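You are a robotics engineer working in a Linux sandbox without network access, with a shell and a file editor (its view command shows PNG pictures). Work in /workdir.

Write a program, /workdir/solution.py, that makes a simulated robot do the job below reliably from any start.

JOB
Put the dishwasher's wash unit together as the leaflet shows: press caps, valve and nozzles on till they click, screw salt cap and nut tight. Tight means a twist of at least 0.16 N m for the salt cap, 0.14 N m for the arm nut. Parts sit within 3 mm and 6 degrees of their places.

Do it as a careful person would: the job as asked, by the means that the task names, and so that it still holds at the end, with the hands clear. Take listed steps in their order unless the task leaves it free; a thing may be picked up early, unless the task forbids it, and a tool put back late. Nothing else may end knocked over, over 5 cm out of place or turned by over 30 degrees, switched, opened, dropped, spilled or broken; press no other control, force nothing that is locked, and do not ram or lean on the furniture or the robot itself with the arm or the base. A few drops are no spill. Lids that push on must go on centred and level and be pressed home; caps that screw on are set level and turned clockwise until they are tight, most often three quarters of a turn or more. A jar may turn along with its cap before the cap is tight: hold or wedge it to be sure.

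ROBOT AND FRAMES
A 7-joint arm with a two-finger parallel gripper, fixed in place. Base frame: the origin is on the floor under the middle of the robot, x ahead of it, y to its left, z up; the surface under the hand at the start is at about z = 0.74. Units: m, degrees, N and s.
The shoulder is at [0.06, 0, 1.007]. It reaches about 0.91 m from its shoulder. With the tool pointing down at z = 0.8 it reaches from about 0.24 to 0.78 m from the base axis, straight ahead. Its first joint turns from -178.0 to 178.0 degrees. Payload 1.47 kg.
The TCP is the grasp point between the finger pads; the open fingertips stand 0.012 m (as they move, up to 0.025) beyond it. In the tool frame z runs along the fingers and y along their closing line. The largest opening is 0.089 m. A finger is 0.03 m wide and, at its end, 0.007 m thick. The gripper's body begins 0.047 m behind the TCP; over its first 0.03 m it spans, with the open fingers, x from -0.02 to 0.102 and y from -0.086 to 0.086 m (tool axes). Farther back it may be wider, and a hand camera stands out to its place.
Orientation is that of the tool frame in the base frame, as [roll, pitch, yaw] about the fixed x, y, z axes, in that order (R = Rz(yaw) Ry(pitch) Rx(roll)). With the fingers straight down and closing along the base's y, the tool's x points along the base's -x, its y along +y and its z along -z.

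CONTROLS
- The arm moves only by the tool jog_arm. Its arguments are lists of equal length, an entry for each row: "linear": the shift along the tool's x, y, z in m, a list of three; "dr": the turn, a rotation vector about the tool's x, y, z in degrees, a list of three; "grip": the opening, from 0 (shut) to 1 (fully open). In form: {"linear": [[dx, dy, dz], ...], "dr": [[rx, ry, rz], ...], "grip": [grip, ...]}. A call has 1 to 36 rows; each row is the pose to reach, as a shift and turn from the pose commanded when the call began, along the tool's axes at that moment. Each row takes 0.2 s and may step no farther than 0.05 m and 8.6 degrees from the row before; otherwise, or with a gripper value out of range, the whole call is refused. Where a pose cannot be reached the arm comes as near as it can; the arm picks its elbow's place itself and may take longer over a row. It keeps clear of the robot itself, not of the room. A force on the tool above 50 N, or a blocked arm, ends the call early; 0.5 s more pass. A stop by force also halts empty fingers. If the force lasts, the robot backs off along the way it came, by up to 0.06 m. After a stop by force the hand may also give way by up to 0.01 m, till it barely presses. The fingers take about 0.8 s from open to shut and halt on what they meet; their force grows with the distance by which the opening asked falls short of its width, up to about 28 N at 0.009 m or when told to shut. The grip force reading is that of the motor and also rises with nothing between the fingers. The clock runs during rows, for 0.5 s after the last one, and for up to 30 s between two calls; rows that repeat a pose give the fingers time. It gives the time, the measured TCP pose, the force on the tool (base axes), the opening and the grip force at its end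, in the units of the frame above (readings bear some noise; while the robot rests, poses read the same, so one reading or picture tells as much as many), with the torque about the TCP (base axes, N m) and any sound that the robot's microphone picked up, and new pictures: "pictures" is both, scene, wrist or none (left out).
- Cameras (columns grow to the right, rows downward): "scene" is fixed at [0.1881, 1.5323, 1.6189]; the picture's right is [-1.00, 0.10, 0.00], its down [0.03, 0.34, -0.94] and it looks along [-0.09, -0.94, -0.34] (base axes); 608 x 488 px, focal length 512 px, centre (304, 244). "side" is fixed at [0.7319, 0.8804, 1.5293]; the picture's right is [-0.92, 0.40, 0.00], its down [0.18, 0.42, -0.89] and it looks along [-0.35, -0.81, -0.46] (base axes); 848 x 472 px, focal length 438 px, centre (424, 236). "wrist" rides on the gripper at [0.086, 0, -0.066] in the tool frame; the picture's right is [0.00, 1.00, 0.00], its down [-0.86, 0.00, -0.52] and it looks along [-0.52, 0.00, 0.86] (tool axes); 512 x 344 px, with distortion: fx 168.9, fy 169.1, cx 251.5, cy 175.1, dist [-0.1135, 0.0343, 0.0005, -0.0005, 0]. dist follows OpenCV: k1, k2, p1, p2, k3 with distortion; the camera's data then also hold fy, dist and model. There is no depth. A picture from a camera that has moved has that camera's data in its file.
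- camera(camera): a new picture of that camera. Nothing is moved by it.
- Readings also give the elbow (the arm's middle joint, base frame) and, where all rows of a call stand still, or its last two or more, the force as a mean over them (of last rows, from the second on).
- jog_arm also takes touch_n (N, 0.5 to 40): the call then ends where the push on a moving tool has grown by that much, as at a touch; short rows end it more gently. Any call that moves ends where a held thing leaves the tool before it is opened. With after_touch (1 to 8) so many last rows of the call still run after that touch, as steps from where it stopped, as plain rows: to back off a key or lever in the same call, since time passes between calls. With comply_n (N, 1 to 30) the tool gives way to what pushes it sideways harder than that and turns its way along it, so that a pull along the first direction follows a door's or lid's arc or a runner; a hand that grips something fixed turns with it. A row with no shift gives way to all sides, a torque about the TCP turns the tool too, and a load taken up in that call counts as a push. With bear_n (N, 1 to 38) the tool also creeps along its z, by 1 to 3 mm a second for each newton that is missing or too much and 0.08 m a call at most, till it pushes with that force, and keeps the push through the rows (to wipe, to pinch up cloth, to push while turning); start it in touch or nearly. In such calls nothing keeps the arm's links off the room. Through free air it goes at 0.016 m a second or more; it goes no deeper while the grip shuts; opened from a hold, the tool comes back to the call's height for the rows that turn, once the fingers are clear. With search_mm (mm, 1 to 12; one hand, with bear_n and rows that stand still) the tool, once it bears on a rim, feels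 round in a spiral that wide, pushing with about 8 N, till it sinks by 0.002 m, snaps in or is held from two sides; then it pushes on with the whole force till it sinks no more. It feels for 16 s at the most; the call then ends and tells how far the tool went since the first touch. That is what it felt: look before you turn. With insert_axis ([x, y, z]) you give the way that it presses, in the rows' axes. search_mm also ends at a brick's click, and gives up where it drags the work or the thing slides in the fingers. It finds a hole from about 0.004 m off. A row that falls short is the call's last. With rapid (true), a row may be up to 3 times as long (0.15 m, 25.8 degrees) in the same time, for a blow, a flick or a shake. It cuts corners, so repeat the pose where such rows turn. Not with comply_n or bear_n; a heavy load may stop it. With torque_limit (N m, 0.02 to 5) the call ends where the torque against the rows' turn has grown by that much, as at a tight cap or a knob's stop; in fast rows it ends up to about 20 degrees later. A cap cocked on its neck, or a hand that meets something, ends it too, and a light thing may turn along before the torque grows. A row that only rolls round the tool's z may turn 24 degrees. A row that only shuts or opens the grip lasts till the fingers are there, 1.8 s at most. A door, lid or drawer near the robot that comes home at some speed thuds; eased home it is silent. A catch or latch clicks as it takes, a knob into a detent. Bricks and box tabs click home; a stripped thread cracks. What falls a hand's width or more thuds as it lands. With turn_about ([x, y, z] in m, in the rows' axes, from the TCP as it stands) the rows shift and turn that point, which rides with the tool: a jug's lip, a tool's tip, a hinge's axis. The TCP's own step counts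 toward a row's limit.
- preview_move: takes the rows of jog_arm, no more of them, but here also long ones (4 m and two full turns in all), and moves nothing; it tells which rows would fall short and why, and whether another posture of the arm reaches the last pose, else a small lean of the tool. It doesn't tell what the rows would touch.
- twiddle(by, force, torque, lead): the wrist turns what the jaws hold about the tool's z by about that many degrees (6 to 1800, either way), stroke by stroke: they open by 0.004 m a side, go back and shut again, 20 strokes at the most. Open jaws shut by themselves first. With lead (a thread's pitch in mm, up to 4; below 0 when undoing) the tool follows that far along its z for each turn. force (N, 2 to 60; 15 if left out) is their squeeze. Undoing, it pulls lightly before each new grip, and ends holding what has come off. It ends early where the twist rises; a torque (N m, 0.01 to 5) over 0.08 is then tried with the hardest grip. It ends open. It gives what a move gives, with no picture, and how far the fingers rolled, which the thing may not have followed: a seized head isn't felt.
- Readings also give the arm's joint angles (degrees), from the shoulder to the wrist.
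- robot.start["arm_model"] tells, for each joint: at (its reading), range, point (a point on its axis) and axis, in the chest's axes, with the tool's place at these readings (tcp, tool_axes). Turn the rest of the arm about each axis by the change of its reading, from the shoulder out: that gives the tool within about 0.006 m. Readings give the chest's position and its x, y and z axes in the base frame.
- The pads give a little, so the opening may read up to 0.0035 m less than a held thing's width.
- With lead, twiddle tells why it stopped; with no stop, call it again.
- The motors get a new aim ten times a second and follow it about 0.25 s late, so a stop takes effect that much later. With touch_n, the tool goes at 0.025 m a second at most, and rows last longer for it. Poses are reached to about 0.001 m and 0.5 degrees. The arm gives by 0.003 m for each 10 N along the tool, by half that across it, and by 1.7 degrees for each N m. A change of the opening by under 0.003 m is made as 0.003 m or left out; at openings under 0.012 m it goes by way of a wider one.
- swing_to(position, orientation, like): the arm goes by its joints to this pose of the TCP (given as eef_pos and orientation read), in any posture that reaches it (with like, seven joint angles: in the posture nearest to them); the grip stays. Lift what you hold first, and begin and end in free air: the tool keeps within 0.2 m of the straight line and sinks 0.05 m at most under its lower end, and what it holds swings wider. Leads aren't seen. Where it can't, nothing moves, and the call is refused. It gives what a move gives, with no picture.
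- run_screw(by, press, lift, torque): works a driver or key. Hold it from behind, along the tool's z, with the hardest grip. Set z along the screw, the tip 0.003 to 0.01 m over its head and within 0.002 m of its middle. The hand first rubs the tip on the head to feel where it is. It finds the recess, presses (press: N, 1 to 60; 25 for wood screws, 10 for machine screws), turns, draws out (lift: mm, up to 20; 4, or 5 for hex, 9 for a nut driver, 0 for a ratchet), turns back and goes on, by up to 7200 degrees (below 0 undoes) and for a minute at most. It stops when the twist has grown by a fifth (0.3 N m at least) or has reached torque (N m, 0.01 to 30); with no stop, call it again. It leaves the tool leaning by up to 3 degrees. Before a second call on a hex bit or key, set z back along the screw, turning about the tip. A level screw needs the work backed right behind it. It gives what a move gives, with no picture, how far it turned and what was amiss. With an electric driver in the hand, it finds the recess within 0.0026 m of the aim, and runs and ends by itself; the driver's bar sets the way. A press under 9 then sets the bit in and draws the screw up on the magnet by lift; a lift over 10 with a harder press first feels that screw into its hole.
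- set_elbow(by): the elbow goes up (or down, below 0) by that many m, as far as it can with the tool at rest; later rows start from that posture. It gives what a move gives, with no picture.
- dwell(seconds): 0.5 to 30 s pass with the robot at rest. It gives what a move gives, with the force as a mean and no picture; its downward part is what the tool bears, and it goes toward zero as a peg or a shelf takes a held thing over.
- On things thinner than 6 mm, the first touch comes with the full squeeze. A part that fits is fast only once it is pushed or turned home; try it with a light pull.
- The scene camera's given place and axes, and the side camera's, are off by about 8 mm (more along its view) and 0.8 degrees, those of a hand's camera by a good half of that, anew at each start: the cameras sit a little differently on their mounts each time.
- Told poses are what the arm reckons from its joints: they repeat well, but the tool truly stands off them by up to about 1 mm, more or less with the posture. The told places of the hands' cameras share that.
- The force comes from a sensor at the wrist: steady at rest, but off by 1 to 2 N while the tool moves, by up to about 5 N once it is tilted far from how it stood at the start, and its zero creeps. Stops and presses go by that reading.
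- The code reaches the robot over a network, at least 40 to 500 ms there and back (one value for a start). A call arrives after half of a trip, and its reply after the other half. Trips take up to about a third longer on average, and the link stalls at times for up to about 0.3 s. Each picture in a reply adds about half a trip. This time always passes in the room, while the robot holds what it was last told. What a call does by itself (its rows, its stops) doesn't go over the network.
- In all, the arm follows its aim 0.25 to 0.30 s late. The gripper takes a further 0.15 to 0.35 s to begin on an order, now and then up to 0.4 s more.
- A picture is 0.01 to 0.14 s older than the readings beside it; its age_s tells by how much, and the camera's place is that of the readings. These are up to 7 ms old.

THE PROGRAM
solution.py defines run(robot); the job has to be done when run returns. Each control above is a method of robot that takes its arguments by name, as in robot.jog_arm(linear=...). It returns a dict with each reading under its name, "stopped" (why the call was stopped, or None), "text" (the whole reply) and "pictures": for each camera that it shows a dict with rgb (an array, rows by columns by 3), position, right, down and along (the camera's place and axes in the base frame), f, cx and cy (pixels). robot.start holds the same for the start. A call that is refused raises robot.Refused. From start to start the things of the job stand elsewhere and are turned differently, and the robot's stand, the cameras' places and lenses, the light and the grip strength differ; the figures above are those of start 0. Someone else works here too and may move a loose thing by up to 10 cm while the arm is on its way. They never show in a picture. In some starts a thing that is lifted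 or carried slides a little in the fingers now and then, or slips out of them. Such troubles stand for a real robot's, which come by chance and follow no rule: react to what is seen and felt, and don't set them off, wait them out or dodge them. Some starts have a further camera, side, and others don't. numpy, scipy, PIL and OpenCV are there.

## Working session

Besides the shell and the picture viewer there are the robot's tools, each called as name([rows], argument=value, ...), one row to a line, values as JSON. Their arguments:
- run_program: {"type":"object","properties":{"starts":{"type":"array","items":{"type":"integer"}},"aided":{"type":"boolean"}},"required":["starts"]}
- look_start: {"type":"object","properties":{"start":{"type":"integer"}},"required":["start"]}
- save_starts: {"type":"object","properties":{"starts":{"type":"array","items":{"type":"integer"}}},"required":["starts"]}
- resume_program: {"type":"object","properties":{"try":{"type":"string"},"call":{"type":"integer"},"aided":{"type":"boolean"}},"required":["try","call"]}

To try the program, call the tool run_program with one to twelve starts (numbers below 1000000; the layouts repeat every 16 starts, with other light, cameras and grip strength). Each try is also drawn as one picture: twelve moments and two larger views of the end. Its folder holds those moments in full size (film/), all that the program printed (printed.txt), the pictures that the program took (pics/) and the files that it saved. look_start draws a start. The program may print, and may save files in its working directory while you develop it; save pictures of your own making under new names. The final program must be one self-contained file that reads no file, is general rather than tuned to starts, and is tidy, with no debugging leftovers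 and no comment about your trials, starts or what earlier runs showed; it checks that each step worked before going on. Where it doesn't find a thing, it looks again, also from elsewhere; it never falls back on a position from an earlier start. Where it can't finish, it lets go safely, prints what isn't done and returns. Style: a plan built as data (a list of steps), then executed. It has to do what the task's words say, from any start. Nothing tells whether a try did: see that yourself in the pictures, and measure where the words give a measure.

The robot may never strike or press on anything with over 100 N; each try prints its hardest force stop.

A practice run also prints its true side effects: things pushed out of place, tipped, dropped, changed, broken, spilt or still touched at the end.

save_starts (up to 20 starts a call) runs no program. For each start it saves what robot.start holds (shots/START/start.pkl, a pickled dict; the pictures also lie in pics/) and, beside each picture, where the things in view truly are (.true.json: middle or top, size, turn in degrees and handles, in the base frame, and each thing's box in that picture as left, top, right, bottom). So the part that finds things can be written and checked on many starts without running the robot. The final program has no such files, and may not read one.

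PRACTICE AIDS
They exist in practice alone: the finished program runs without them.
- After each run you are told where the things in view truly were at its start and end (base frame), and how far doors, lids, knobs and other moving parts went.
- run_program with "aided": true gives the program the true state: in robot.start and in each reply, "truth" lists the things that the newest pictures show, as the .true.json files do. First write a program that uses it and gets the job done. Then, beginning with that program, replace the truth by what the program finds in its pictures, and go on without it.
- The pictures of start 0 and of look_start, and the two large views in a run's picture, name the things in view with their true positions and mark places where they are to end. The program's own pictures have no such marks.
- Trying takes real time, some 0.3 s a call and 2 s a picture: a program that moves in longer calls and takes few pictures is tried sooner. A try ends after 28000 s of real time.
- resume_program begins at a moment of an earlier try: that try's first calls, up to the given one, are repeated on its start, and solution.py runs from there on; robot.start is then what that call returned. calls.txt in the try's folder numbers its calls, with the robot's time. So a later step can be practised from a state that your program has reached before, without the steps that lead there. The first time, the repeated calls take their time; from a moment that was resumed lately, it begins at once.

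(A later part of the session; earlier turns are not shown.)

```bash
cd /workdir && cat src/20_vision.py
```

```text
# ---------------------------------------------------------------------------------------------------- pictures

@dataclass(eq=False)
class Body:
    shape: Shape
    pose: Pose

    @property
    def skin(self):
        return self.pose(self.shape.skin)

    @property
    def lowest(self):
        return self.skin[:, 2].min()

    def gap_to(self, points):
        return self.shape.distance(self.pose.local(points)).min(initial=1.0)

    def overlaps(self, other):
        near, slack = apart(self.pose.p, other.pose.p) < 0.4, 0.005 if on_its_side(self.pose) else 0.0015
        return near and min(self.gap_to(other.skin), other.gap_to(self.skin)) < -slack


def sample(image, uv, how=cv2.INTER_LINEAR):
    """The image's values at these pixels."""
    count = uv.size // 2
    grid = np.zeros((count // 256 + 1, 256, 2), np.float32)
    grid.reshape(-1, 2)[:count] = uv.reshape(-1, 2)
    values = cv2.remap(image, grid, None, how, borderMode=cv2.BORDER_REPLICATE)
    return values.reshape(-1, *image.shape[2:])[:count].reshape(uv.shape[:-1] + image.shape[2:])


def ramp(value, zero, one):
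    return np.clip((value - zero) / (one - zero), 0, 1)


HUES = {"blue": (-0.33, 0.47), "yellow": (0.15, -0.72), "orange": (0.52, -0.55), "red": (0.8, -0.08),
        "green": (-0.45, -0.42), "teal": (-0.25, -0.06), "wood": (0.19, -0.25)}
LIGHTNESS = {"white": (0.15, 0.45, 8, 9), "grey": (-0.6, -0.25, 0.45, 0.75), "black": (-9, -8, -0.35, 0.05),
             "paper": (-9, -8, 8, 9), "mesh": (-1.0, -0.6, 8, 9)}


def colour_likeness(image, free, colour):
    """Hues are told by log(R/G) and log(B/G); neutral tones by their lightness against the ground nearby."""
    logs = np.log(image + 8)
    chroma = logs[..., ::2] - logs[..., 1:2]
    strength = np.linalg.norm(chroma, axis=2)

    def hue(name):
        typical = np.array(HUES[name])
        cosine = chroma @ unit(typical) / (strength + 1e-6)
        return ramp(strength / np.linalg.norm(typical), 0.45, 0.75) * ramp(cosine, 0.88, 0.96)

    if colour in HUES:
        return hue(colour).astype(np.float32)
    ground = (np.maximum(hue("teal"), hue("wood")) + 0.01) * free + 1e-6
    light = ndimage.gaussian_filter((logs[..., 2] * ground)[::4, ::4], 6) / ndimage.gaussian_filter(ground[::4, ::4], 6)
    lightness = logs.max(2) - cv2.resize(light, image.shape[1::-1])
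    a, b, c, d = LIGHTNESS[colour]
    return (ramp(strength, 0.22, 0.12) * ramp(lightness, a, b) * ramp(lightness, d, c)).astype(np.float32)


@dataclass(frozen=True, eq=False)
class Calibration:
    """The camera's pose against its told one, the steady offset in the tool's told place, and the colour of white."""
    mount: Pose = Pose(np.zeros(3))
    offset: tuple = (0, 0, 0)
    white: tuple = (1, 1, 1)


class Picture:
    """A picture of the hand camera, with the tool's pose and the part of it that the hand leaves free."""

    def __init__(self, reply, calibration):
        shot = reply["pictures"]["wrist"]
        self.image = cv2.GaussianBlur(shot["rgb"].astype(np.float32), (0, 0), 0.6)
        self.told = Pose(np.array(shot["position"]), np.column_stack([shot["right"], shot["down"], shot["along"]]))
        self.focal = np.array([shot["f"], shot.get("fy", shot["f"])])
        self.centre = np.array([shot["cx"], shot["cy"]]) - 0.5
        self.distortion = shot.get("dist", np.zeros(5))
        self.tool = tool_pose(reply)
        self.opening = reply["grip_width"]
        self.adopt(calibration)

    def adopt(self, calibration):
        self.camera = self.told.moved(calibration.offset) @ calibration.mount
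        self.white = calibration.white
        self.maps = {}
        self.free = np.zeros(self.image.shape[:2], np.uint8)
        self.free[4:262, 4:-4] = 1
        tip, inner = fingertip(self.opening), self.opening / 2
        for side in (1, -1):
            finger = [(x, side * y, z) for x in (-0.017, 0.017)
                      for y, z in ((inner - 0.001, tip + 0.002), (inner + 0.010, tip + 0.002),
                                   (inner - 0.001, tip - 0.04), (inner + 0.018, tip - 0.04))]
            link = [(x, side * y, z) for x in (-0.02, 0.022)
                    for y, z in ((inner - 0.001, tip - 0.036), (inner + 0.034, tip - 0.036),
                                 (0.01, -0.047), (inner + 0.05, -0.047))]
            for corners in (finger, link):
                hull = cv2.convexHull(self.project(self.tool(corners)).astype(np.int32))
                cv2.fillConvexPoly(self.free, hull, 0)

    def project(self, points):
        local = self.camera.local(points)
        depth = np.maximum(local[..., 2], 1e-3)
        x, y = np.clip(local[..., 0] / depth, -4, 4), np.clip(local[..., 1] / depth, -4, 4)
        k1, k2, p1, p2, k3 = self.distortion
        r2 = x * x + y * y
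        gain = 1 + r2 * (k1 + r2 * (k2 + r2 * k3))
        bent = np.stack([x * gain + 2 * p1 * x * y + p2 * (r2 + 2 * x * x),
                         y * gain + p1 * (r2 + 2 * y * y) + 2 * p2 * x * y], -1)
        return self.centre + self.focal * bent

    def shows(self, points, blockers=(), margin=0.0015):
        """Which points are in the picture, and hidden neither by the hand nor by the blockers."""
        shown = sample(self.free, self.project(points), cv2.INTER_NEAREST) > 0
        for other in blockers:
            hidden = other.shape.hides(other.pose.local(self.camera.p), other.pose.local(points).reshape(-1, 3), margin)
            shown &= ~hidden.reshape(shown.shape)
        return shown

    def tinted(self):
        """The picture in its hues alone, in which black and white look the same."""
        twin, balanced = copy.copy(self), (self.image / self.white).astype(np.float32)
        twin.image = 2.5 * (balanced - balanced.mean(2, keepdims=True))
        return twin

    def colours(self, points):
        return sample(self.image, self.project(points))

    def likeness(self, colour):
        """For each pixel, 0 to 1: how well it agrees with the named colour."""
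        if colour not in self.maps:
            self.maps[colour] = colour_likeness(self.image / self.white, self.free, colour)
        return self.maps[colour]

    def outline(self, body, blockers=()):
        """The body's edges as they should show here: points, pixels, pixel normals and brightness signs."""
        eye = body.pose.local(self.camera.p)
        points, tangents, signs = body.shape.outline(eye)
        placed = body.pose(points)
        shown = self.shows(placed, blockers) & ~body.shape.hides(eye, points, -0.0003)
        placed, tangents = placed[shown], tangents[shown] @ body.pose.R.T
        pixels = self.project(placed)
        along = unit(self.project(placed + 1e-4 * tangents) - pixels)
        return placed, pixels, np.c_[along[:, 1], -along[:, 0]], signs[shown]

    def edge_offsets(self, pixels, normals, signs, reach):
        """How far along each normal the best edge lies (pixels), and how strong it is."""
        steps = np.arange(-reach - 1, reach + 1.01, 0.25)
        line = pixels[:, None] + steps[None, :, None] * normals[:, None]
        across = normals[:, None, ::-1] * [0.8, -0.8]
        profile = sum(sample(self.image, line + k * across, cv2.INTER_CUBIC) for k in (-1, 0, 1)) / 3
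        strength = edge_strength(profile[:, 4:] - profile[:, :-4], signs[:, None])
        steps = steps[2:-2]
        before, here, after = strength[:, :-2], strength[:, 1:-1], strength[:, 2:]
        peaks = np.where((here >= before) & (here > after), here, 0)
        best = (peaks * np.exp(-(steps[1:-1] / reach) ** 2)).argmax(1)
        rows = np.arange(len(best))
        a, b, c = before[rows, best], here[rows, best], after[rows, best]
        return steps[best + 1] + 0.125 * np.clip((a - c) / (a - 2 * b + c - 1e-6), -1, 1), peaks[rows, best]


def edge_strength(slope, signs):
    return np.where(signs == 0, np.sqrt((slope ** 2).mean(-1)), slope.mean(-1) * signs)


def tool_pose(reply):
    return Pose(np.array(reply["eef_pos"], float),
                Rotation.from_euler("xyz", reply["orientation"], degrees=True).as_matrix())


# ---------------------------------------------------------------------------------------------- fitting outlines

WEAKEST_EDGE = 3.0
EDGE_NOISE = 0.5
LOOSE, FIXED = 1.0, 1e-5
ON_FLOOR = (0.01, 0.01, 0.0005, FIXED, FIXED, 0.1)
IN_PLACE = (0.001, 0.001, FIXED, FIXED, FIXED, 0.03)
ON_SPINDLE = (0.0003, 0.0003, 0.001, FIXED, 0.01, 0.05)


def pixel_gradients(picture, points, normals):
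    """How fast the points move along their normals in the picture as they are shifted (pixels a metre)."""
    pixels = picture.project(points)
    return np.column_stack([((picture.project(points + 1e-5 * axis) - pixels) * normals).sum(1) / 1e-5
                            for axis in np.eye(3)])


def edge_equations(picture, body, blockers, reach):
    """Weighted equations on the shift of the body's edge points: points, gradients, misses; and the counts."""
    points, pixels, normals, signs = picture.outline(body, blockers)
    if len(points) == 0:
        return points, points, np.zeros(0), np.zeros(2)
    offsets, strength = picture.edge_offsets(pixels, normals, signs, reach)
    trust = np.clip(strength / WEAKEST_EDGE - 0.7, 0, 1) / (1 + (offsets / (0.35 * reach)) ** 2)
    weight = np.sqrt(trust) / EDGE_NOISE
    matched = (strength > WEAKEST_EDGE) & (abs(offsets) < 0.9)
    gradients = pixel_gradients(picture, points, normals)
    return points, gradients * weight[:, None], offsets * weight, np.array([matched.sum(), len(points)])


def fit(body, pictures, spread, blockers=(), axes=np.eye(3), reaches=(4, 3, 2, 1.5, 1.5)):
    """Moves the body onto its edges. spread tells how far it may shift along the axes and turn about them.

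    Returns the body, the share of its edge points that match, and their number."""
    start, twist = body.pose, np.zeros(6)
    both = np.kron(np.eye(2), axes)
    prior = both @ np.diag(1 / np.asarray(spread, float) ** 2) @ both.T
    counts = np.zeros(2)
    for reach in reaches:
        normal, right, counts = prior.copy(), -prior @ twist, np.zeros(2)
        for picture in pictures:
            points, gradients, misses, count = edge_equations(picture, body, blockers, reach)
            rows = np.c_[gradients, np.cross(points - body.pose.p, gradients)]
            normal += rows.T @ rows
            right += rows.T @ misses
            counts += count
        twist += np.linalg.solve(normal, right)
        body = Body(body.shape, start.nudged(twist))
    return body, counts[0] / max(counts[1], 1), int(counts[1])


def likeliest(body, picture, poses, blockers=()):
    """The body at the one of these nearby poses at which most of its edges show."""
    points, _, normals, signs = picture.outline(body, blockers)
    if len(points) == 0:
        return body
    pixels = picture.project(np.array([pose(body.pose.local(points)) for pose in poses]))
    slope = sample(picture.image, pixels + normals / 2) - sample(picture.image, pixels - normals / 2)
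    votes = np.sqrt(np.clip(edge_strength(slope, signs), 0, 10 * WEAKEST_EDGE)).sum(1)
    return Body(body.shape, poses[votes.argmax()])


def locate(body, picture, blockers, rise=0.0007):
    """Fits a body that stands within a few millimetres of its pose; returns it and the share of matching edges."""
    if body.shape.colour == "mesh" and body.pose.p[2] < TABLE_Z + 0.02:
        picture = picture.tinted()
    steps = np.arange(-0.004, 0.0041, 0.0004)
    body = likeliest(body, picture, [body.pose.moved((x, y, 0)) for x in steps for y in steps], blockers)
    reaches = (4, 3, 2, 1.5, 1.5) if body.shape.period or on_its_side(body.pose) else (1.5, 1.5, 1.5)
    return fit(body, [picture], (0.01, 0.01, rise, FIXED, FIXED, 0.1), blockers, reaches=reaches)[:2]


def sight(body, picture, blockers=(), rise=0.001):
    """Fits a large body that may stand a centimetre off its pose, in several ways if need be; returns the best fit."""
    spread = (0.005, 0.005, rise, FIXED, FIXED, 0.03)
    found = [fit(body, [picture], spread, blockers)]
    if found[0][1] < 0.9:
        steps = np.arange(-0.012, 0.0121, 0.001)
        poses = [body.pose.moved((x, y, z)) for x in steps for y in steps for z in (-rise, 0, rise)]
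        found.append(fit(likeliest(body, picture, poses, blockers), [picture], spread, blockers))
        found.append(fit(body, [picture], spread, blockers, reaches=(12, 9, 6, 4, 3, 2, 1.5, 1.5)))
    return max(found, key=lambda entry: entry[1])


def posture(kind, pictures, place, blockers):
    """How a round part rests with its face about this place, from close pictures, the first from above.

    Returns its body and the share of matching edges."""
    steps, found = np.arange(-0.016, 0.0161, 0.001), []
    for shape, rest in kind.rests:
        for yaw in range(0, 360, 12) if on_its_side(rest) else [0]:
            pose = standing(place, yaw) @ rest.moved(-at_height(rest(shape.face).mean(0), 0))
            poses = [pose.moved((x, y, 0)) for x in steps for y in steps]
            found.append(fit(likeliest(Body(shape, pose), pictures[0], poses, blockers), pictures, ON_FLOOR, blockers))
    lying = on_its_side(max(found, key=lambda entry: entry[1])[0].pose)
    found = [entry for entry in found if on_its_side(entry[0].pose) == lying]
    return max(found, key=lambda entry: (entry[1] - 0.5) * entry[2] + 4 * (entry[0].pose.lean < 45))[:2]


def has_slid(load, first, picture):
    """Whether the body held in the tool's frame shows shifted between the first picture and this one."""
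    region = np.zeros_like(first.free)
    cv2.fillConvexPoly(region, cv2.convexHull(first.project(first.tool(load.skin)).astype(np.int32)), 1)
    v, u = np.nonzero(cv2.dilate(region, np.ones((5, 1))) & cv2.erode(first.free, np.ones((7, 3))))
    before, now = (np.sqrt(abs(cv2.Sobel(np.log(p.image + 20), cv2.CV_32F, 0, 1)).sum(2)) for p in (first, picture))
    alike = {shift: np.corrcoef(before[v, u], sample(now, np.c_[u, v + shift]))[0, 1]
             for shift in np.arange(-9, 9.1, 0.25)}
    best = max(alike, key=alike.get)
    log('   slid', best, round(alike[best], 2), round(alike[0], 2))  #dev
    return abs(best) > 1.3 and alike[best] > alike[0] + 0.12


def reading_offset(pictures):
    """The part of the gap between the told places of tool and camera that does not turn with the tool."""
    rows = [np.c_[picture.tool.R, np.eye(3)] for picture in pictures] + [np.c_[np.zeros((3, 3)), 0.3 * np.eye(3)]]
    gaps = [picture.tool.p - picture.told.p for picture in pictures] + [np.zeros(3)]
    return np.linalg.lstsq(np.vstack(rows), np.concatenate(gaps), rcond=None)[0][3:]


def calibrate(base, pictures, mount):
    """Fits the base's place on the table together with the camera's mount, from pictures at several wrist turns.

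    The first rounds go by where the base is sighted in each picture alone, the last ones by its edges. Its grey deck
    is the measure of white. Returns the base's pose, the calibration and the share of matching edges."""
    offset, sightings = reading_offset(pictures), []
    for picture in pictures:
        picture.adopt(Calibration(mount, offset))
        seen, match, _ = sight(base, picture, rise=0.008)
        points, pixels, normals, _ = picture.outline(seen)
        sightings.append((seen.pose.local(points), pixels, normals, ramp(match, 0.55, 0.95) ** 2 / EDGE_NOISE))
    prior = np.diag(1 / np.array([LOOSE, LOOSE, 0.0003, FIXED, FIXED, LOOSE] + [0.01] * 3 + [0.02] * 3) ** 2)
    start, twist = base.pose, np.zeros(12)
    for reach in (None, None, 3, 2, 2, 1.5, 1.5):
        normal, right, counts = prior.copy(), -prior @ twist, np.zeros(2)
        for picture, (marks, pixels, normals, weight) in zip(pictures, sightings):
            picture.adopt(Calibration(mount.nudged(twist[6:]), offset))
            if reach:
                points, gradients, misses, count = edge_equations(picture, base, (), reach)
                counts += count
            else:
                points = base.pose(marks)
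                gradients = weight * pixel_gradients(picture, points, normals)
                misses = weight * ((pixels - picture.project(points)) * normals).sum(1)
            axes = picture.told.R
            rows = np.c_[gradients, np.cross(points - base.pose.p, gradients),
                         -gradients @ axes, -np.cross(points - picture.camera.p, gradients) @ axes]
            normal += rows.T @ rows
            right += rows.T @ misses
        twist += np.linalg.solve(normal, right)
        base = Body(base.shape, start.nudged(twist[:6]))
    face = base.pose(base.shape.face)
    white = np.median(np.vstack([picture.colours(face)[picture.shows(face)] for picture in pictures]), axis=0)
    tool_z = pictures[0].told.R.T @ pictures[0].tool.R[:, 2]
    calibration = Calibration(mount.nudged(twist[6:]).moved((base.pose.p[2] - TABLE_Z) * tool_z), offset,
                              white / white.mean())
    for picture in pictures:
        picture.adopt(calibration)
    return standing(at_height(base.pose.p, TABLE_Z), base.pose.yaw), calibration, counts[0] / max(counts[1], 1)


# ------------------------------------------------------------------------------------------------ finding things

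def templates(shape, rest, height, cell):
    """For each turn of the thing as it rests: kernels for its colour and for the run of its edges near this height."""
    points, tangents, _ = shape.outline(rest.local(10 * UP))
    points, tangents = rest(points), tangents @ rest.R.T
    near = (abs(points[:, 2] - height) < 0.016) & (abs(tangents[:, 2]) < 0.9)
    points, tangents, face = points[near], tangents[near], rest(shape.face)
    runs = np.arctan2(tangents[:, 1], tangents[:, 0])
    size = np.linalg.norm(points[:, :2], axis=1).max()
    half = int(size / cell) + 3
    period = shape.period or 180 * on_its_side(rest)

    def kernel(at, values):
        cells = np.rint(at[:, :2] / cell).astype(int).clip(-half, half) + half
        grid = np.zeros((2 * half + 1,) * 2, np.float32)
        np.add.at(grid, (cells[:, 1], cells[:, 0]), values / len(at))
        return grid

    for yaw in np.arange(0, period, min(20, np.degrees(2.5 * cell / size))) if period else [0]:
        R, doubled = turn(UP, yaw), 2 * (runs + np.radians(yaw))
        yield yaw, [kernel(face @ R.T, 1), *(kernel(points @ R.T, w) for w in (1, np.cos(doubled), np.sin(doubled)))]


def candidates(shape, rest, pictures, middle, radius, floor, blockers, cell, count):
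    """The likeliest poses of a thing that rests on this floor, from the pictures laid over one another at its top."""
    height = float(np.median(rest(shape.face)[:, 2]))
    steps = np.arange(-radius, radius, cell)
    grid = np.stack(np.meshgrid(middle[0] + steps, middle[1] + steps, floor + height), -1)[:, :, 0]
    colour, along, aslant, total = np.zeros((4, *grid.shape[:2]), np.float32)
    for picture in pictures:
        rays = grid - picture.camera.p
        steep = np.hypot(rays[..., 0], rays[..., 1]) < -1.7 * rays[..., 2]
        weight = steep * (rays[..., 2] / (rays ** 2).sum(-1)) ** 2
        weight[weight > 0] *= picture.shows(grid[weight > 0], blockers)
        pixels = picture.project(grid)
        view = cv2.GaussianBlur(np.log(sample(picture.image, pixels) + 20), (0, 0), 0.7)
        gx, gy = (cv2.Sobel(view, cv2.CV_32F, *order, scale=1 / 8) for order in ((1, 0), (0, 1)))
        energy = (gx ** 2 + gy ** 2).mean(2) + 0.02 ** 2
        colour += weight * sample(picture.likeness(shape.colour), pixels)
        along += weight * (gy ** 2 - gx ** 2).mean(2) / energy
        aslant += weight * -2 * (gx * gy).mean(2) / energy
        total += weight
    seen = (total > 0).astype(np.float32)
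    colour, along, aslant = (layer / (total + 1e-6) for layer in (colour, along, aslant))
    best, best_yaw = np.zeros((2, *seen.shape))
    for yaw, (face, edge, cosine, sine) in templates(shape, rest, height, cell):
        edges = cv2.filter2D(along, -1, cosine) + cv2.filter2D(aslant, -1, sine)
        score = np.maximum(edges, 0) * cv2.filter2D(colour, -1, face) / np.maximum(cv2.filter2D(seen, -1, edge), 0.6)
        best_yaw[score > best] = yaw
        best = np.maximum(best, score)
    peaks = np.argwhere((best == ndimage.maximum_filter(best, 9)) & (best > 0.04))
    peaks = sorted(map(tuple, peaks), key=lambda at: -best[at])[:count]
    return [standing(at_height(grid[at], floor), best_yaw[at]) @ rest for at in peaks]


def mean_at(points, pictures, blockers, colour=None):
    """The mean likeness to the colour, or else the mean brightness, at those of the points that show."""
    values = np.concatenate([sample(p.likeness(colour) if colour else p.image, p.project(points))
                             [p.shows(points, blockers)] for p in pictures])
    return float(values.mean()) if len(values) else 0.0


def best_views(body, pictures, blockers, count=4):
    """The pictures that show the body best."""
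    face = body.pose(body.shape.face)

    def worth(picture):
        ray = face.mean(0) - picture.camera.p
        return picture.shows(face, blockers).mean() * (ray[2] / (ray @ ray)) ** 2

    ranked = sorted(pictures, key=worth, reverse=True)
    return [p for p in ranked[:count] if worth(p) >= 0.2 * worth(ranked[0])]


def agreement(body, pictures, blockers, edges):
    """A score from 0 to 1 from the share of matching edges and the colour.

    Black may show grey where it glares. The sieve's empty recess looks like the sieve but for its bright border."""
    shape, face = body.shape, body.pose(body.shape.face)
    glare = 0.24 * ramp(edges, 0.5, 0.68) * (shape.colour == "black")
    score = edges * max(mean_at(face, pictures, blockers, shape.colour), glare) ** 0.5
    if shape.border is not None:
        inside, border = (mean_at(points, pictures, blockers) + 8 for points in (face, body.pose(shape.border)))
        score *= ramp(inside / border, 0.7, 0.82)
    return score


def judge(body, pictures, spread, blockers):
    """Fits the body; returns it and a score from 0 to 1 for how well its edges and its colour agree."""
    pictures = best_views(body, pictures, blockers)
    body, edges, count = fit(body, pictures, spread, blockers)
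    score = agreement(body, pictures, blockers, edges) * min(1, count / 20)
    if body.shape.ground is not None and body.lowest < TABLE_Z + 0.02:
        score *= 1 - 0.6 * mean_at(body.pose(body.shape.ground), pictures, [body, *blockers], body.shape.colour) ** 2
    return body, score


def refit(body, pictures, blockers):
    """Judges a body on a floor that may have been nudged by up to two centimetres."""
    steps = np.arange(-0.018, 0.0181, 0.001)
    poses = [body.pose.moved((x, y, 0)) for x in steps for y in steps]
    starts = body, likeliest(body, best_views(body, pictures, blockers)[0], poses, blockers)
    unmoved, nudged = (judge(start, pictures, ON_FLOOR, blockers) for start in starts)
    return nudged if nudged[1] > max(unmoved[1] + 0.1, 0.5) else unmoved


def search(shape, pictures, middle, radius, blockers=(), rest=Pose(np.zeros(3)), floor=TABLE_Z + 0.002, cell=0.0015,
           count=4):
    """The places where a thing of this shape may be, as (score, body), the best first."""
    spread = [0.01, 0.01, 0.002, FIXED, FIXED, 0.1]
    found = [judge(Body(shape, pose), pictures, spread, blockers)[::-1]
             for pose in candidates(shape, rest, pictures, middle, radius, floor, blockers, cell, count)]
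    return sorted(found, key=lambda entry: -entry[0])


def search_base(pictures, middle, radius):
    """The likeliest place of the base, whose ends look much alike, and the share of its edges that match there."""
    found = [(Body(BASE, Pose(middle)), 0, 0)]
    for _, base in search(BASE, pictures, middle, radius, floor=TABLE_Z, cell=0.004, count=3)[:2]:
        picture = best_views(base, pictures, ())[0]
        found += [sight(Body(BASE, base.pose @ standing((0, 0, 0), yaw)), picture, rise=0.01) for yaw in (0, 180)]
    return max(found, key=lambda entry: entry[1] * (entry[2] > 100))[:2]
```

```bash
cd /workdir && cat src/30_arm.py src/40_bench.py
```

```text
# ------------------------------------------------------------------------------------------------------- the arm

class Trouble(Exception):
    """A step did not go as it should; it may be tried again."""


class Hopeless(Trouble):
    """A step cannot be done without force."""


def tool_axes(facing, tilt=0.0):
    """The fingers point down and lean by the tilt toward the camera's side, which has the heading facing."""
    return turn(UP, facing) @ np.diag([1.0, -1.0, -1.0]) @ turn([0, 1, 0], tilt)


def facing_of(pose):
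    return heading(pose.R[:, 1]) + 90


def wrist_turn(pose):
    return wrap(facing_of(pose) - azimuth(pose.p))


def overreach(pose):
    """How much too far the wrist joint would be from the shoulder."""
    axis = pose.R[:, 2]
    wrist = pose.p - 0.247 * axis - SHOULDER
    along = wrist @ axis
    return np.hypot(along, np.linalg.norm(wrist - along * axis) - 0.076) - 0.640


def within_reach(pose):
    return overreach(pose) <= 0 and apart(pose.p, SHOULDER) > 0.22 and abs(wrist_turn(pose)) <= 152


def drawn_in(pose):
    """The pose, moved toward the robot as far as the arm's reach demands."""
    for _ in range(8):
        pose = pose.moved(-max(overreach(pose), 0) * level(azimuth(pose.p)))
    return pose


def give(point):
    """How far the aim has to lead the tool for each newton of downward push; the arm yields upward and outward."""
    return -(0.00028 + 0.0014 * apart(point, SHOULDER) ** 2) * UP - 0.00024 * level(azimuth(point))


def arc(start, goal):
    """Poses on a way round the robot that never takes the wrist through its end stop."""
    def numbers(pose):
        lean = Rotation.from_matrix(tool_axes(facing_of(pose)).T @ pose.R).as_rotvec()
        return np.array([wrap(azimuth(pose.p) - azimuth(start.p)), apart(pose.p, SHOULDER), pose.p[2],
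                         wrist_turn(pose), *lean])

    first, last = numbers(start), numbers(goal)
    swing, _, _, roll, *lean = last - first
    spin = np.hypot(swing + roll, np.degrees(np.linalg.norm(lean)))
    count = int(max(np.linalg.norm(goal.p - start.p) / 0.038, spin / 8.2, abs(roll) / 10)) + 1
    poses = []
    for swing, radius, z, roll, *lean in np.linspace(first, last, count + 1)[1:]:
        bearing = azimuth(start.p) + swing
        poses.append(Pose(at_height(SHOULDER + radius * level(bearing), z),
                          tool_axes(bearing + roll) @ Rotation.from_rotvec(lean).as_matrix()))
    return poses


def twist_between(a, b):
    """The shift (m) and the turn (degrees) from pose a to pose b, in a's axes."""
    return a.local(b.p), Rotation.from_matrix(a.R.T @ b.R).as_rotvec(degrees=True)


def steps_between(a, b, stride, spin_stride):
    shift, spin = twist_between(a, b)
    return int(np.ceil(max(np.linalg.norm(shift) / stride, np.linalg.norm(spin) / spin_stride, 1e-6)))


def line(start, goal, stride=0.02, spin_stride=8.0):
    """Poses on the straight way from start to goal."""
    shift, spin = twist_between(start, goal)
    count = steps_between(start, goal, stride, spin_stride)
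    return [start @ Pose(k * shift, turn(spin, k)) for k in np.arange(1, count + 1) / count]


def upward(pose, height, stride=0.015):
    """Poses on the way straight up, as far as the arm's reach allows."""
    return [drawn_in(pose) for pose in line(pose, pose.moved(height * UP), stride)]


def hand_shape(*openings):
    """The fingers at these openings, their links, the gripper's body with its camera, and the wrist; tool frame."""
    fingers = []
    for opening in set(openings):
        tip, inner = fingertip(opening) / MM, opening / 2 / MM
        fingers += [block(width, thickness, z0, z1, 0, side * (inner + thickness / 2)) for side in (1, -1)
                    for width, thickness, z0, z1 in ((30, 8, tip - 16, tip), (30, 14, tip - 36, tip - 16),
                                                     (42, 34, -47, tip - 36))]
    return Shape(blocks=(*fingers, block(126, 176, -77, -45, 41), block(160, 180, -130, -77, 38),
                         block(90, 90, -205, -130), block(140, 140, -330, -205)))


class Arm:
    """The robot's controls in terms of poses in the base frame."""

    def __init__(self, robot):
        self.robot = robot
        self.reply = robot.start
        self.grip = 1.0
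        self.clicks = 0
        self.aim = self.pose
        self.settle()

    @property
    def pose(self):
        return tool_pose(self.reply)

    @property
    def opening(self):
        return self.reply["grip_width"]

    @property
    def force(self):
        return np.array(self.reply.get("mean force", self.reply["wrist_force"])) - self.unloaded[0]

    @property
    def twist(self):
        """The torque that resists a clockwise turn."""
        return self.reply["wrist_torque"][2] - self.unloaded[1]

    @property
    def contorted(self):
        """Whether the elbow has wandered far to one side."""
        return abs(self.reply["joint angles"][2]) > 70

    def settle(self):
        """At rest in free air: brings the aim to the measured pose, but for the joints' play, and zeroes the loads."""
        shift, spin = twist_between(self.pose, self.aim)
        self.aim = self.pose @ Pose(np.clip(0.4 * shift, -0.0003, 0.0003), turn(np.clip(0.4 * spin, -0.1, 0.1), 1))
        self.unloaded = (np.array(self.reply.get("mean force", self.reply["wrist_force"]), float),
                         self.reply["wrist_torque"][2])

    def order(self, control, **arguments):
        try:
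            self.reply = control(**arguments)
        except self.robot.Refused as refusal:
            raise Trouble(f"the robot refused a move ({refusal})")
        self.clicks += bool(re.search(r"heard:.*(snap|click)", self.reply["text"]))

    def follow(self, poses, opening=None, **options):
        """Goes through the poses, a row each; returns why it was stopped, or None."""
        if opening is not None:
            self.grip = float(np.clip(opening / FULL_OPENING, 0, 1))
        poses = [pose for a, b in zip([self.aim, *poses], poses) for pose in line(a, b, 0.048, 8.5)]
        for first in range(0, len(poses), 36):
            rows = poses[first:first + 36]
            shifts, spins = zip(*(twist_between(self.aim, pose) for pose in rows))
            self.order(self.robot.jog_arm, linear=np.array(shifts).tolist(), dr=np.array(spins).tolist(),
                       grip=[self.grip] * len(rows), **options)
            stop = self.reply["stopped"]
            self.aim = self.aim_after(stop, [self.aim, *rows]) if stop else rows[-1]
            if stop and "left the tool" in stop:
                raise Trouble("the part slipped out of the fingers")
            if stop:
                return stop

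    def aim_after(self, stop, rows):
        """A touch leaves the commanded pose on the line of its row; other stops leave it at the measured pose."""
        row = re.search(r"row (\d+).*on the row's line", stop)
        if not row:
            return self.pose
        a, b = rows[int(row[1]) - 1], rows[int(row[1])]
        way = unit(b.p - a.p)
        return Pose(a.p + way * ((self.pose.p - a.p) @ way), self.pose.R)

    def move(self, poses, opening=None, exact=True):
        """Goes through the poses in free air and comes to rest."""
        stop = self.follow(poses + poses[-1:], opening)
        shift, spin = twist_between(self.aim, self.pose)
        self.settle()
        if stop or exact and (np.linalg.norm(shift) > 0.007 or np.linalg.norm(spin) > 2.5):
            raise Trouble(f"the arm did not get there ({stop or 'it fell short'})")

    def touch(self, goal, stride, force=3):
        """Goes straight toward the goal; tells whether something was met on the way."""
        return bool(self.follow(line(self.aim, goal, stride), touch_n=force))

    def bear(self, push):
        """Bears down with about this force, and eases what pushes sideways."""
        goal = self.aim.moved((push - self.force[2]) * give(self.aim.p) + 0.00015 * self.force * (1, 1, 0))
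        return self.follow(line(self.aim, goal, 0.002) + [goal] * 2)

    def set_opening(self, opening):
        self.follow([self.aim], opening)

    def retreat(self):
        """Rises high over the table and swings to the plain posture: elbow up, wrist in the middle of its range."""
        self.follow(upward(self.aim, 1.12 - self.aim.p[2], 0.035))
        bearing = float(np.clip(azimuth(self.pose.p), -150, 150))
        position = at_height(SHOULDER + 0.4 * level(bearing), 1.12)
        orientation = Rotation.from_matrix(tool_axes(bearing)).as_euler("xyz", degrees=True)
        self.order(self.robot.swing_to, position=position.tolist(), orientation=orientation.tolist(),
                   like=[bearing, 0, 0, 100, 0, 80, 0])
        self.aim = self.pose
        self.settle()

    def shoot(self):
        """The latest readings with a new picture of the hand camera."""
        return {**self.reply, "pictures": self.robot.camera(camera="wrist")["pictures"]}


# ------------------------------------------------------------------------------------------- what is on the table

@dataclass(eq=False)
class Part:
    """A part: its body, or where it was last while it is missing; the step that fitted it; how far it is screwed on;
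    whether it has been lost since it was last known which of its ends is which; and what the fingers felt round it."""
    name: str
    body: Body = None
    last_seen: np.ndarray = None
    step: Step = None
    turned: float = 0
    doubtful: bool = False
    felt: tuple = ()

    @property
    def kind(self):
        return KINDS[self.name]

    @property
    def middle(self):
        return self.body.pose(self.kind.top / 2 * MM * UP)

    @property
    def top(self):
        return self.middle + (self.kind.radius if on_its_side(self.body.pose) else self.kind.top / 2 * MM) * UP

    @property
    def toppled(self):
        return self.body.pose.lean > 45

    def body_at(self, pose):
        return Body(self.kind.rests[min(round(pose.lean / 90), len(self.kind.rests) - 1)][0], pose)

    def put(self, pose):
        if self.felt and apart(pose.p, self.last_seen) > 0.004:
            self.felt = ()
        self.body, self.last_seen = self.body_at(pose), pose.p

    def strike(self):
        self.body, self.step, self.doubtful = None, None, True


@dataclass(frozen=True, eq=False)
class Grasp:
    """The tool's pose in the part's frame, the fingers' opening, and the tool's tilt as a toppled part lands."""
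    tool: Pose
    width: float
    landing: float = 0


def grasp_of(kind, side, tilt, shift, hold):
    """A grasp with the camera to this side of the part; the fingers' middle misses the part's axis by the shift."""
    width = kind.widths[side % 180 // 90] * MM
    axes = tool_axes(side, tilt)
    tips = level(side) * shift + UP * (kind.top - hold + 15 * np.sin(np.radians(tilt))) * MM
    return Grasp(Pose(tips - fingertip(width) * axes[:, 2], axes), width)


def over_deck(point, height):
    """The point at this height (mm) over the deck."""
    return at_height(point, TABLE_Z + (DECK + height) * MM)


class Bench:
    """The things on the table as far as they are known, and the room that they leave for the hand.

    Decoys are places where a part seemed to be but could not be taken."""

    def __init__(self):
        self.base = self.leaflet = None
        self.trays, self.decoys = [], []
        self.parts = [Part(step.part) for step in PLAN if step.at]

    def part(self, name):
        return next(part for part in self.parts if part.name == name)

    def fitted(self):
        return [part for part in self.parts if part.step]

    def loose(self):
        return [part for part in self.parts if not part.step]

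    def fixtures(self):
        return [body for body in (self.base, self.leaflet, *self.trays) if body] + [part.body for part in self.fitted()]

    def bodies(self, without=None):
        bodies = self.fixtures() + [part.body for part in self.loose() if part.body]
        return [body for body in bodies if not without or body is not without.body]

    def disown(self, part):
        """Strikes the part from the record and distrusts the place where it seemed to be."""
        self.decoys.append(part.middle)
        part.strike()

    def trust(self, body):
        """The weight of a sighting, which falls with each decoy at its place."""
        return (1 + sum(apart(body.skin.mean(0), decoy) < 0.015 for decoy in self.decoys)) ** -0.75

    def on_base(self, point):
        return (abs(self.base.pose.local(point)[:2]) < np.array(BASE_SIZE) * MM / 2).all()

    def floor_at(self, point):
        on_tray = any((abs(tray.pose.local(point)[:2]) / MM < np.array(TRAY_SIZE) / 2 + 4).all() for tray in self.trays)
        return TABLE_Z + (DECK if self.on_base(point) else on_tray * TRAY_FLOOR) * MM

    def move_base(self, pose):
        """Records the base's new pose; the parts on it go along."""
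        pose = standing(at_height(pose.p, TABLE_Z), pose.yaw)
        for part in self.parts:
            if part.body and self.on_base(part.body.pose.p):
                part.put(pose @ self.base.pose.inverse() @ part.body.pose)
        self.base.pose = pose

    def seat(self, step):
        """The pose in which the step's part is to end."""
        frame = self.part(step.on).body.pose if step.on else self.base.pose
        return standing(over_deck(frame(np.array([*step.at, 0]) * MM), step.home), frame.yaw)

    def astride_rim(self, part):
        """Whether the part stands across a tray's rim."""
        beyond = [(abs(tray.pose.local(part.middle)[:2]) - np.array(TRAY_SIZE) * MM / 2).max() for tray in self.trays]
        return not part.toppled and min(abs(distance + 0.0015) for distance in beyond) < 0.007

    def tray_spots(self):
        """Points on the trays' floors that are well within reach."""
        spots = [at_height(tray.pose(np.array([x, y, 0]) * MM), TABLE_Z + TRAY_FLOOR * MM)
                 for tray in self.trays for x in range(-120, 121, 20) for y in range(-90, 91, 20)]
        return [spot for spot in spots if 0.36 < apart(spot, SHOULDER) < 0.68]

    def free_spot(self, part):
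        """A pose on a tray, near the part, where there is room all round it."""
        others = self.room(part).points
        options = [(10 * apart(spot, part.middle), standing(spot, part.body.pose.yaw)) for spot in self.tray_spots()]
        spot = best_of(options, lambda spot: Body(part.kind.shape, spot).gap_to(others), enough=0.025, least=0.008)
        if spot is None:
            raise Trouble("there is no free spot on the trays")
        return spot

    def room(self, without=None):
        return Room([*self.bodies(without), *(without.felt if without else ())])


class Room:
    """Tells how far the hand stays from some bodies."""

    def __init__(self, bodies):
        self.points = np.vstack([np.zeros((0, 3))] + [body.skin for body in bodies])

    def clearance(self, tool, hand, load=None):
        """The gap that the hand leaves at this pose; the load is a body in the tool's frame."""
        offsets = self.points - tool.p
        aside = np.linalg.norm(offsets[:, :2] + 0.15 * tool.R[:2, 2], axis=1)
        near = (offsets[:, 2] > -0.09) & (aside < 0.2 + np.maximum(offsets[:, 2], 0))
        local = offsets[near] @ tool.R
        gap = hand.distance(local).min(initial=0.05)
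        return min(gap, load.gap_to(local)) if load else gap

    def shaft(self, tool, hand, rise):
        """The gap that the hand leaves on its way straight down to this pose."""
        return min(self.clearance(tool.moved(k * rise * UP), hand) for k in (0, 0.3, 0.6, 1))

    def route(self, start, goal, hand, load=None):
        """Rows from start to goal: up, round the robot as low as is safe, and down."""
        wanted = min(0.015, self.clearance(start, hand, load), self.clearance(goal, hand, load)) - 0.001
        lowest = max(start.p[2], goal.p[2], 0.86 if apart(start.p, goal.p) > 0.12 else 0)
        best = (-np.inf, None)
        for inward in (0, 0.06, 0.12):
            for height in lowest + np.array([0, 0.02, 0.04, 0.07, 0.11]):
                corners = [drawn_in(Pose(at_height(pose.p, height), pose.R)).moved(-inward * level(azimuth(pose.p)))
                           for pose in (start, goal)]
                rows = [pose for a, b in zip([start, *corners], [*corners, goal])
                        for pose in arc(a, b)]
                rows = [drawn_in(pose) for pose in rows[:-1]] + [goal]
                gap = min(self.clearance(pose, hand, load) for pose in rows)
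                if gap >= wanted:
                    return rows
                best = max(best, (gap, rows), key=lambda entry: entry[0])
        if best[0] < min(wanted, 0.002):
            raise Trouble("there is no free way for the hand")
        return best[1]


def best_of(options, gap_of, enough=0.005, least=0.0008):
    """Of (cost, option) pairs, the option that best weighs its cost (mm) against its gap; None if none has room."""
    best, best_worth = None, -np.inf
    for cost, option in sorted(options, key=lambda entry: entry[0]):
        if enough / MM - cost <= best_worth:
            break
        gap = gap_of(option)
        if gap >= least and min(gap, enough) / MM - cost > best_worth:
            best, best_worth = option, min(gap, enough) / MM - cost
    return best
```

```bash
cd /workdir && cat src/50_looking.py
```

```text
# --------------------------------------------------------------------------------------------------------- looking

FOUND, STILL_THERE = 0.5, 0.3
PLAIN_VIEW = 45
LEAFLET_REST = Pose(np.zeros(3), turn([1, 0, 0], 60))


def in_view(body, picture, blockers):
    return picture.shows(body.pose(body.shape.face), blockers).mean()


class Looker:
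    """Moves the hand about and keeps the bench's record in line with the pictures."""

    def __init__(self, robot):
        self.arm = Arm(robot)
        self.bench = Bench()
        self.calibration = Calibration()
        self.held = None
        self.load = None

    def picture(self):
        return Picture(self.arm.shoot(), self.calibration)

    def way_to(self, goal, start=None, opening=None):
        hand = hand_shape(self.arm.opening, opening or self.arm.opening)
        return self.bench.room(self.held).route(start or self.arm.aim, goal, hand, self.load)

    def view_from(self, eye, tilt=0, facing=None):
        """Takes a picture with the camera at about this place."""
        room, hand = self.bench.room(self.held), hand_shape(self.arm.opening)
        outward = azimuth(eye)
        liked = 0 if facing is None else wrap(facing - outward)
        options = []
        for roll in {liked, *range(-120, 121, 40)}:
            for lean in range(tilt, 46, 8):
                for rise in (0, 0.02, 0.05, 0.1):
                    axes = tool_axes(outward + roll, lean)
                    wished = Pose(eye + rise * UP - axes @ CAMERA, axes)
                    pose = drawn_in(wished).moved(-0.001 * level(outward))
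                    pose = pose.moved(max(0.23 - apart(pose.p, SHOULDER), 0) * level(azimuth(pose.p)))
                    cost = abs(roll - liked) / 40 + (lean - tilt) / 8 + 100 * rise + 200 * apart(pose.p, wished.p)
                    if within_reach(pose):
                        options.append((cost, pose))
        pose = best_of(options, lambda pose: room.clearance(pose, hand, self.load), enough=0.02, least=0.012)
        if pose is None:
            raise Trouble("there is no room for a look")
        self.arm.move(self.way_to(pose), exact=False)
        return self.picture()

    def view_afar(self, bearing):
        return self.view_from(at_height(SHOULDER + 0.55 * level(bearing), 1.13), tilt=25)

    def view_around(self, middle, skew=0):
        """Four pictures that cover a tray's worth of the table."""
        axes = turn(UP, azimuth(middle) + skew)
        return [self.view_from(at_height(middle + axes @ (out, side, 0), 0.99), tilt=20)
                for out, side in ((-0.07, -0.08), (0.08, -0.08), (0.08, 0.08), (-0.07, 0.08))]

    def find_base(self):
        """Looks to both sides of the hand till the base shows."""
        first, pictures = azimuth(self.arm.pose.p), []
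        for swings in ((0,), (30,), (-30,), (60,), (-60,), (15, -15), (90, 45), (-45, -90)):
            pictures += [self.view_afar(np.clip(first + swing, -150, 150)) for swing in swings]
            base, match = search_base(pictures, SHOULDER + 0.3 * level(first), 0.7)
            log('   find base', round(match, 2))  #dev
            if match > 0.8:
                return base
        raise Trouble("the base was not found")

    def survey(self, step):
        """Finds the base, calibrates the camera on it, and finds the leaflet, the trays and the parts."""
        self.arm.retreat()
        bench = self.bench = Bench()
        bench.base = self.find_base()
        middle = bench.base.pose.p
        side = 1 if azimuth(self.arm.pose.p) < azimuth(middle) else -1
        far = [self.view_afar(azimuth(middle) + side * swing) for swing in (-40, -20, 0, 20, 40)]
        self.calibrate(far)
        leaflets = search(LEAFLET, far, middle, 0.6, [bench.base], rest=LEAFLET_REST, floor=TABLE_Z, cell=0.004)
        bench.leaflet = leaflets[0][1] if leaflets and leaflets[0][0] > STILL_THERE else None
        near = [self.view_from(at_height(middle + CAMERA[0] * level(facing), 0.985), facing=facing)
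                for facing in azimuth(middle) + np.array([-135, -45, 45, 135])]
        if self.calibrate(far + near) < 0.8:
            raise Trouble("the camera could not be calibrated on the base")
        for score, tray in search(TRAY, far + near, middle, 0.7, bench.fixtures(), floor=TABLE_Z, cell=0.004):
            if score > 0.4 and all(apart(tray.pose.p, other.pose.p) > 0.24 for other in bench.trays):
                bench.trays.append(tray)
        if not bench.trays:
            raise Trouble("no tray was found")
        found = []
        for tray in bench.trays:
            pictures = self.view_around(tray.pose.p)
            tray.pose = fit(tray, pictures, ON_FLOOR, [bench.base])[0].pose
            found += self.sightings(pictures + near, tray.pose.p)
        self.record(found, FOUND)
        for part in bench.parts:
            self.find(part)
        dev_survey(self)  #dev

    def calibrate(self, pictures):
        """Calibrates the camera on the base; returns the match."""
        self.bench.base.pose, self.calibration, match = calibrate(self.bench.base, pictures, self.calibration.mount)
        log('   calibrated', round(match, 2))  #dev
        return match

    def sightings(self, pictures, middle, floor=TABLE_Z + 0.002):
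        """Where the missing parts may stand, or lie if they have been lost: (score, name, body)."""
        missing = [part.name for part in self.bench.parts if not part.body]
        lost = [part.name for part in self.bench.parts if not part.body and part.doubtful]
        return [(score, name, body) for name in dict.fromkeys(missing)
                for shape, rest in KINDS[name].rests[:1 + (name in lost)]
                for score, body in search(shape, pictures, middle, 0.26, self.bench.fixtures(), rest, floor,
                                          count=3 + missing.count(name))]

    def record(self, sightings, least):
        """Shares out among the missing parts the places that are free and stand on a floor, as suits them all best."""
        bench, places = self.bench, []
        known = [body for body in bench.bodies(self.held) if body not in bench.trays]
        for score, name, body in sorted(sightings, key=lambda entry: -entry[0]):
            drop = body.lowest - bench.floor_at(body.skin.mean(0))
            score *= bench.trust(body)
            if score > least and abs(drop) < 0.012:
                body.pose = body.pose.moved(-drop * UP)
                if not any(map(body.overlaps, known)):
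                    rivals = next((rivals for first, rivals in places if body.overlaps(first)), None)
                    if rivals:
                        rivals.setdefault(name, (score - 0.9 * least, body))
                    else:
                        places.append((body, {name: (score - 0.9 * least, body)}))
        missing = [part for part in bench.parts if not part.body]
        worth = [[rivals.get(part.name, [0])[0] for _, rivals in places] for part in missing]
        for row, column in zip(*linear_sum_assignment(np.reshape(worth, (len(missing), len(places))), maximize=True)):
            if worth[row][column]:
                missing[row].put(places[column][1][missing[row].name][1].pose)
                log('   record', missing[row].name, missing[row].body.pose.p * 1e3, round(worth[row][column] + 0.9 * least, 2), 'lean', round(missing[row].body.pose.lean), {k: round(v[0] + 0.9 * least, 2) for k, v in places[column][1].items()})  #dev

    def look_again(self, middle, least=FOUND, skew=0):
        """Looks at the table round this point: follows what was nudged, strikes what has gone, finds missing parts."""
        bench, pictures = self.bench, self.view_around(middle, skew)
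        for tray in bench.trays:
            if apart(tray.pose.p, middle) < 0.22:
                self.track_tray(tray, pictures)
        for part in bench.loose():
            near = part.body and part is not self.held and apart(part.body.pose.p, middle) < 0.22
            if near and any(in_view(part.body, picture, bench.bodies(part)) > 0.6 for picture in pictures):
                body, score = refit(part.body, pictures, bench.bodies(part))
                if score < STILL_THERE:
                    log('   struck', part.name)  #dev
                    part.strike()
                elif score > FOUND and apart(body.pose.p, part.body.pose.p) > 0.003:
                    log('   nudged', part.name, (body.pose.p - part.body.pose.p) * 1e3, round(score, 2))  #dev
                    part.put(body.pose)
        self.record(self.sightings(pictures, middle), least)
        if apart(middle, bench.base.pose.p) < 0.25:
            self.record(self.sightings(pictures, bench.base.pose.p, TABLE_Z + DECK * MM), least)

    def find(self, part):
        """Makes sure that the part is in the record, looking first where it was last seen."""
        places = [part.last_seen, *(tray.pose.p for tray in self.bench.trays), self.bench.base.pose.p]
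        for least, skew in ((FOUND, 0), (0.35, 45)):
            for middle in places:
                if not part.body and middle is not None:
                    self.look_again(middle, least, skew)
        if not part.body:
            raise Trouble(f"the {part.name} was not found")

    def examine(self, part):
        """Looks closely at a round part that has been lost, to see how it rests; tells whether it is there at all."""
        blockers = self.bench.bodies(part)
        place = at_height(part.body.pose(part.body.shape.face).mean(0), part.body.lowest)
        pictures = [self.view_from(part.top + 0.11 * UP)]
        body, match = posture(part.kind, pictures, place, blockers)
        log('   examined', round(body.pose.lean), round(heading(body.pose.R[:, 2])), round(match, 2))  #dev
        if body.pose.lean > 45 or match < 0.7:
            sides = heading(body.pose.R[:, 2]) + np.arange(0, 360, 90)
            pictures += [self.view_from(part.top + 0.09 * UP + 0.07 * level(side), facing=side) for side in sides]
            body, match = posture(part.kind, pictures, place, blockers)
            log('   examined', round(body.pose.lean), round(heading(body.pose.R[:, 2])), round(match, 2))  #dev
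        if match < 0.45:
            self.bench.disown(part)
            return False
        part.put(body.pose.moved((place[2] - body.lowest) * UP))
        part.doubtful = False
        return True

    def look_at(self, part, facing):
        """Measures the part's place from straight above; tells whether it and its neighbours stand as recorded."""
        bench, place = self.bench, part.body.pose.p
        ahead = 0.02 * bool(part.kind.shape.period) * level(facing)
        picture = self.view_from(part.top + ahead + 0.11 * UP, facing=facing)
        body, match = locate(part.body, picture, bench.bodies(part))
        score = agreement(body, [picture], bench.bodies(part), match)
        log('   nadir', (body.pose.p - place) * 1e3, round(match, 2), round(score, 2))  #dev
        part.put(Pose(at_height(body.pose.p, place[2]), body.pose.R))
        gone = [part] * bool(score < STILL_THERE)
        for other in bench.loose():
            if other is not part and other.body and apart(other.body.pose.p, place) < 0.15:
                blockers = bench.bodies(other)
                if in_view(other.body, picture, blockers) > 0.9:
                    score = judge(other.body, [picture], ON_FLOOR, blockers)[1]
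                    if score < 0.35: log('   neighbour', other.name, round(score, 2))  #dev
                    gone += [other] * bool(score < 0.08)
        places = {other: other.body.pose.p for other in gone}
        for other in gone:
            other.strike()
        if gone:
            self.look_again(place)
        back = all(other.body and apart(other.body.pose.p, places[other]) < 0.003 for other in gone)
        return back and part.body and part not in gone

    def track_tray(self, tray, pictures):
        """Corrects the tray's pose from pictures taken over it."""
        blockers = [self.bench.base]
        found = [judge(tray, pictures, ON_FLOOR, blockers)[::-1]]
        if found[0][0] < FOUND:
            found += search(TRAY, pictures, tray.pose.p, 0.35, blockers, floor=TABLE_Z, cell=0.004)
        score, seen = max(found, key=lambda entry: entry[0])
        if score > FOUND and 0.0015 < apart(seen.pose.p, tray.pose.p) < 0.12:
            log('   tray moved', (seen.pose.p - tray.pose.p) * 1e3, round(score, 2))  #dev
            tray.pose = standing(at_height(seen.pose.p, tray.pose.p[2]), seen.pose.yaw)

    def track_base(self, picture):
        """Corrects the poses of the base and the spray arm from a picture taken over them; tells whether it could."""
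        bench = self.bench
        load = [Body(self.load.shape, picture.tool @ self.load.pose)] if self.load else []
        others = [part.body for part in bench.parts
                  if part.body and part is not self.held and bench.on_base(part.body.pose.p)]
        base, match, count = sight(bench.base, picture, load + others)
        log('   base', (base.pose.p - bench.base.pose.p) * 1e3, round(wrap(base.pose.yaw - bench.base.pose.yaw), 2), round(match, 2), count)  #dev
        if match < 0.7 or count < 30:
            return False
        bench.move_base(base.pose)
        return not bench.part("spray arm").step or self.track_spray_arm(picture, load)

    def track_spray_arm(self, picture, load):
        """Finds how the spray arm, which spins freely, is turned, if enough of it shows; its nozzles go along."""
        bench = self.bench
        spray, nozzles = bench.part("spray arm"), [part for part in bench.fitted() if part.step.on]
        drums = tuple(drum(8, 14, 30, part.step.at[0]) for part in nozzles)
        shape = replace(SPRAY_ARM, drums=SPRAY_ARM.drums + drums, outlined=drums)
        blockers = load + [part.body for part in bench.fitted() if part.name == "arm nut"]
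        hub, last = bench.seat(spray.step).p, spray.body.pose.yaw

        def turned(yaw):
            poses = [standing(hub, yaw + change) for change in np.arange(-3, 3, 0.2)]
            body = likeliest(Body(shape, standing(hub, yaw)), picture, poses, blockers)
            return fit(body, [picture], ON_SPINDLE, blockers, body.pose.R, (2, 1.5, 1.5))

        body, match, count = turned(last)
        if match < 0.65 and count >= PLAIN_VIEW:
            others = [turned(last + change) for change in range(6, 175, 6)]
            rival = max(others, key=lambda entry: entry[1] * (entry[2] >= PLAIN_VIEW))
            if rival[1] > match + 0.15:
                body, match, count = rival
        log('   arm', body.pose.R.T @ (body.pose.p - hub) * 1e3, 'yaw', round(wrap(body.pose.yaw - bench.base.pose.yaw), 2), 'lean', round(body.pose.lean, 1), round(match, 2), count)  #dev
        if match > 0.35 and count >= PLAIN_VIEW:
            spray.put(standing(at_height(body.pose.p, hub[2]), last + wrap(body.pose.yaw - last, 180)))
            for part in nozzles:
                part.put(bench.seat(part.step))
        return match > 0.35

    def look_over_base(self):
        """Brings the base's pose up to date from high above it, wherever it has gone; returns the pictures."""
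        bench = self.bench
        pictures = self.view_around(bench.base.pose.p)
        if not sum(map(self.track_base, pictures)):
            pose = search_base(pictures, bench.base.pose.p, 0.35)[0].pose
            if apart(pose.p, bench.base.pose.p) < 0.15:
                bench.move_base(standing(pose.p, bench.base.pose.yaw + wrap(pose.yaw - bench.base.pose.yaw, 180)))
            if not sum(map(self.track_base, pictures)):
                raise Trouble("the base was not found")
        return pictures

    def check(self, part):
        """Makes sure that the part shows in its place: from where the hand is, or else from two other sides."""
        for look in range(3):
            facing = azimuth(part.top) + 140 * look - 210
            picture = self.view_from(part.top + 0.12 * UP, facing=facing) if look else self.picture()
            self.track_base(picture)
            body, score = judge(part.body, [picture], IN_PLACE, self.bench.bodies(part))
            log('   check', (body.pose.p - part.body.pose.p) * 1e3, round(wrap(body.pose.yaw - part.body.pose.yaw), 1), round(score, 2))  #dev
            if score > STILL_THERE:
                return
        part.strike()
        raise Trouble(f"the {part.name} does not show in its place")
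```

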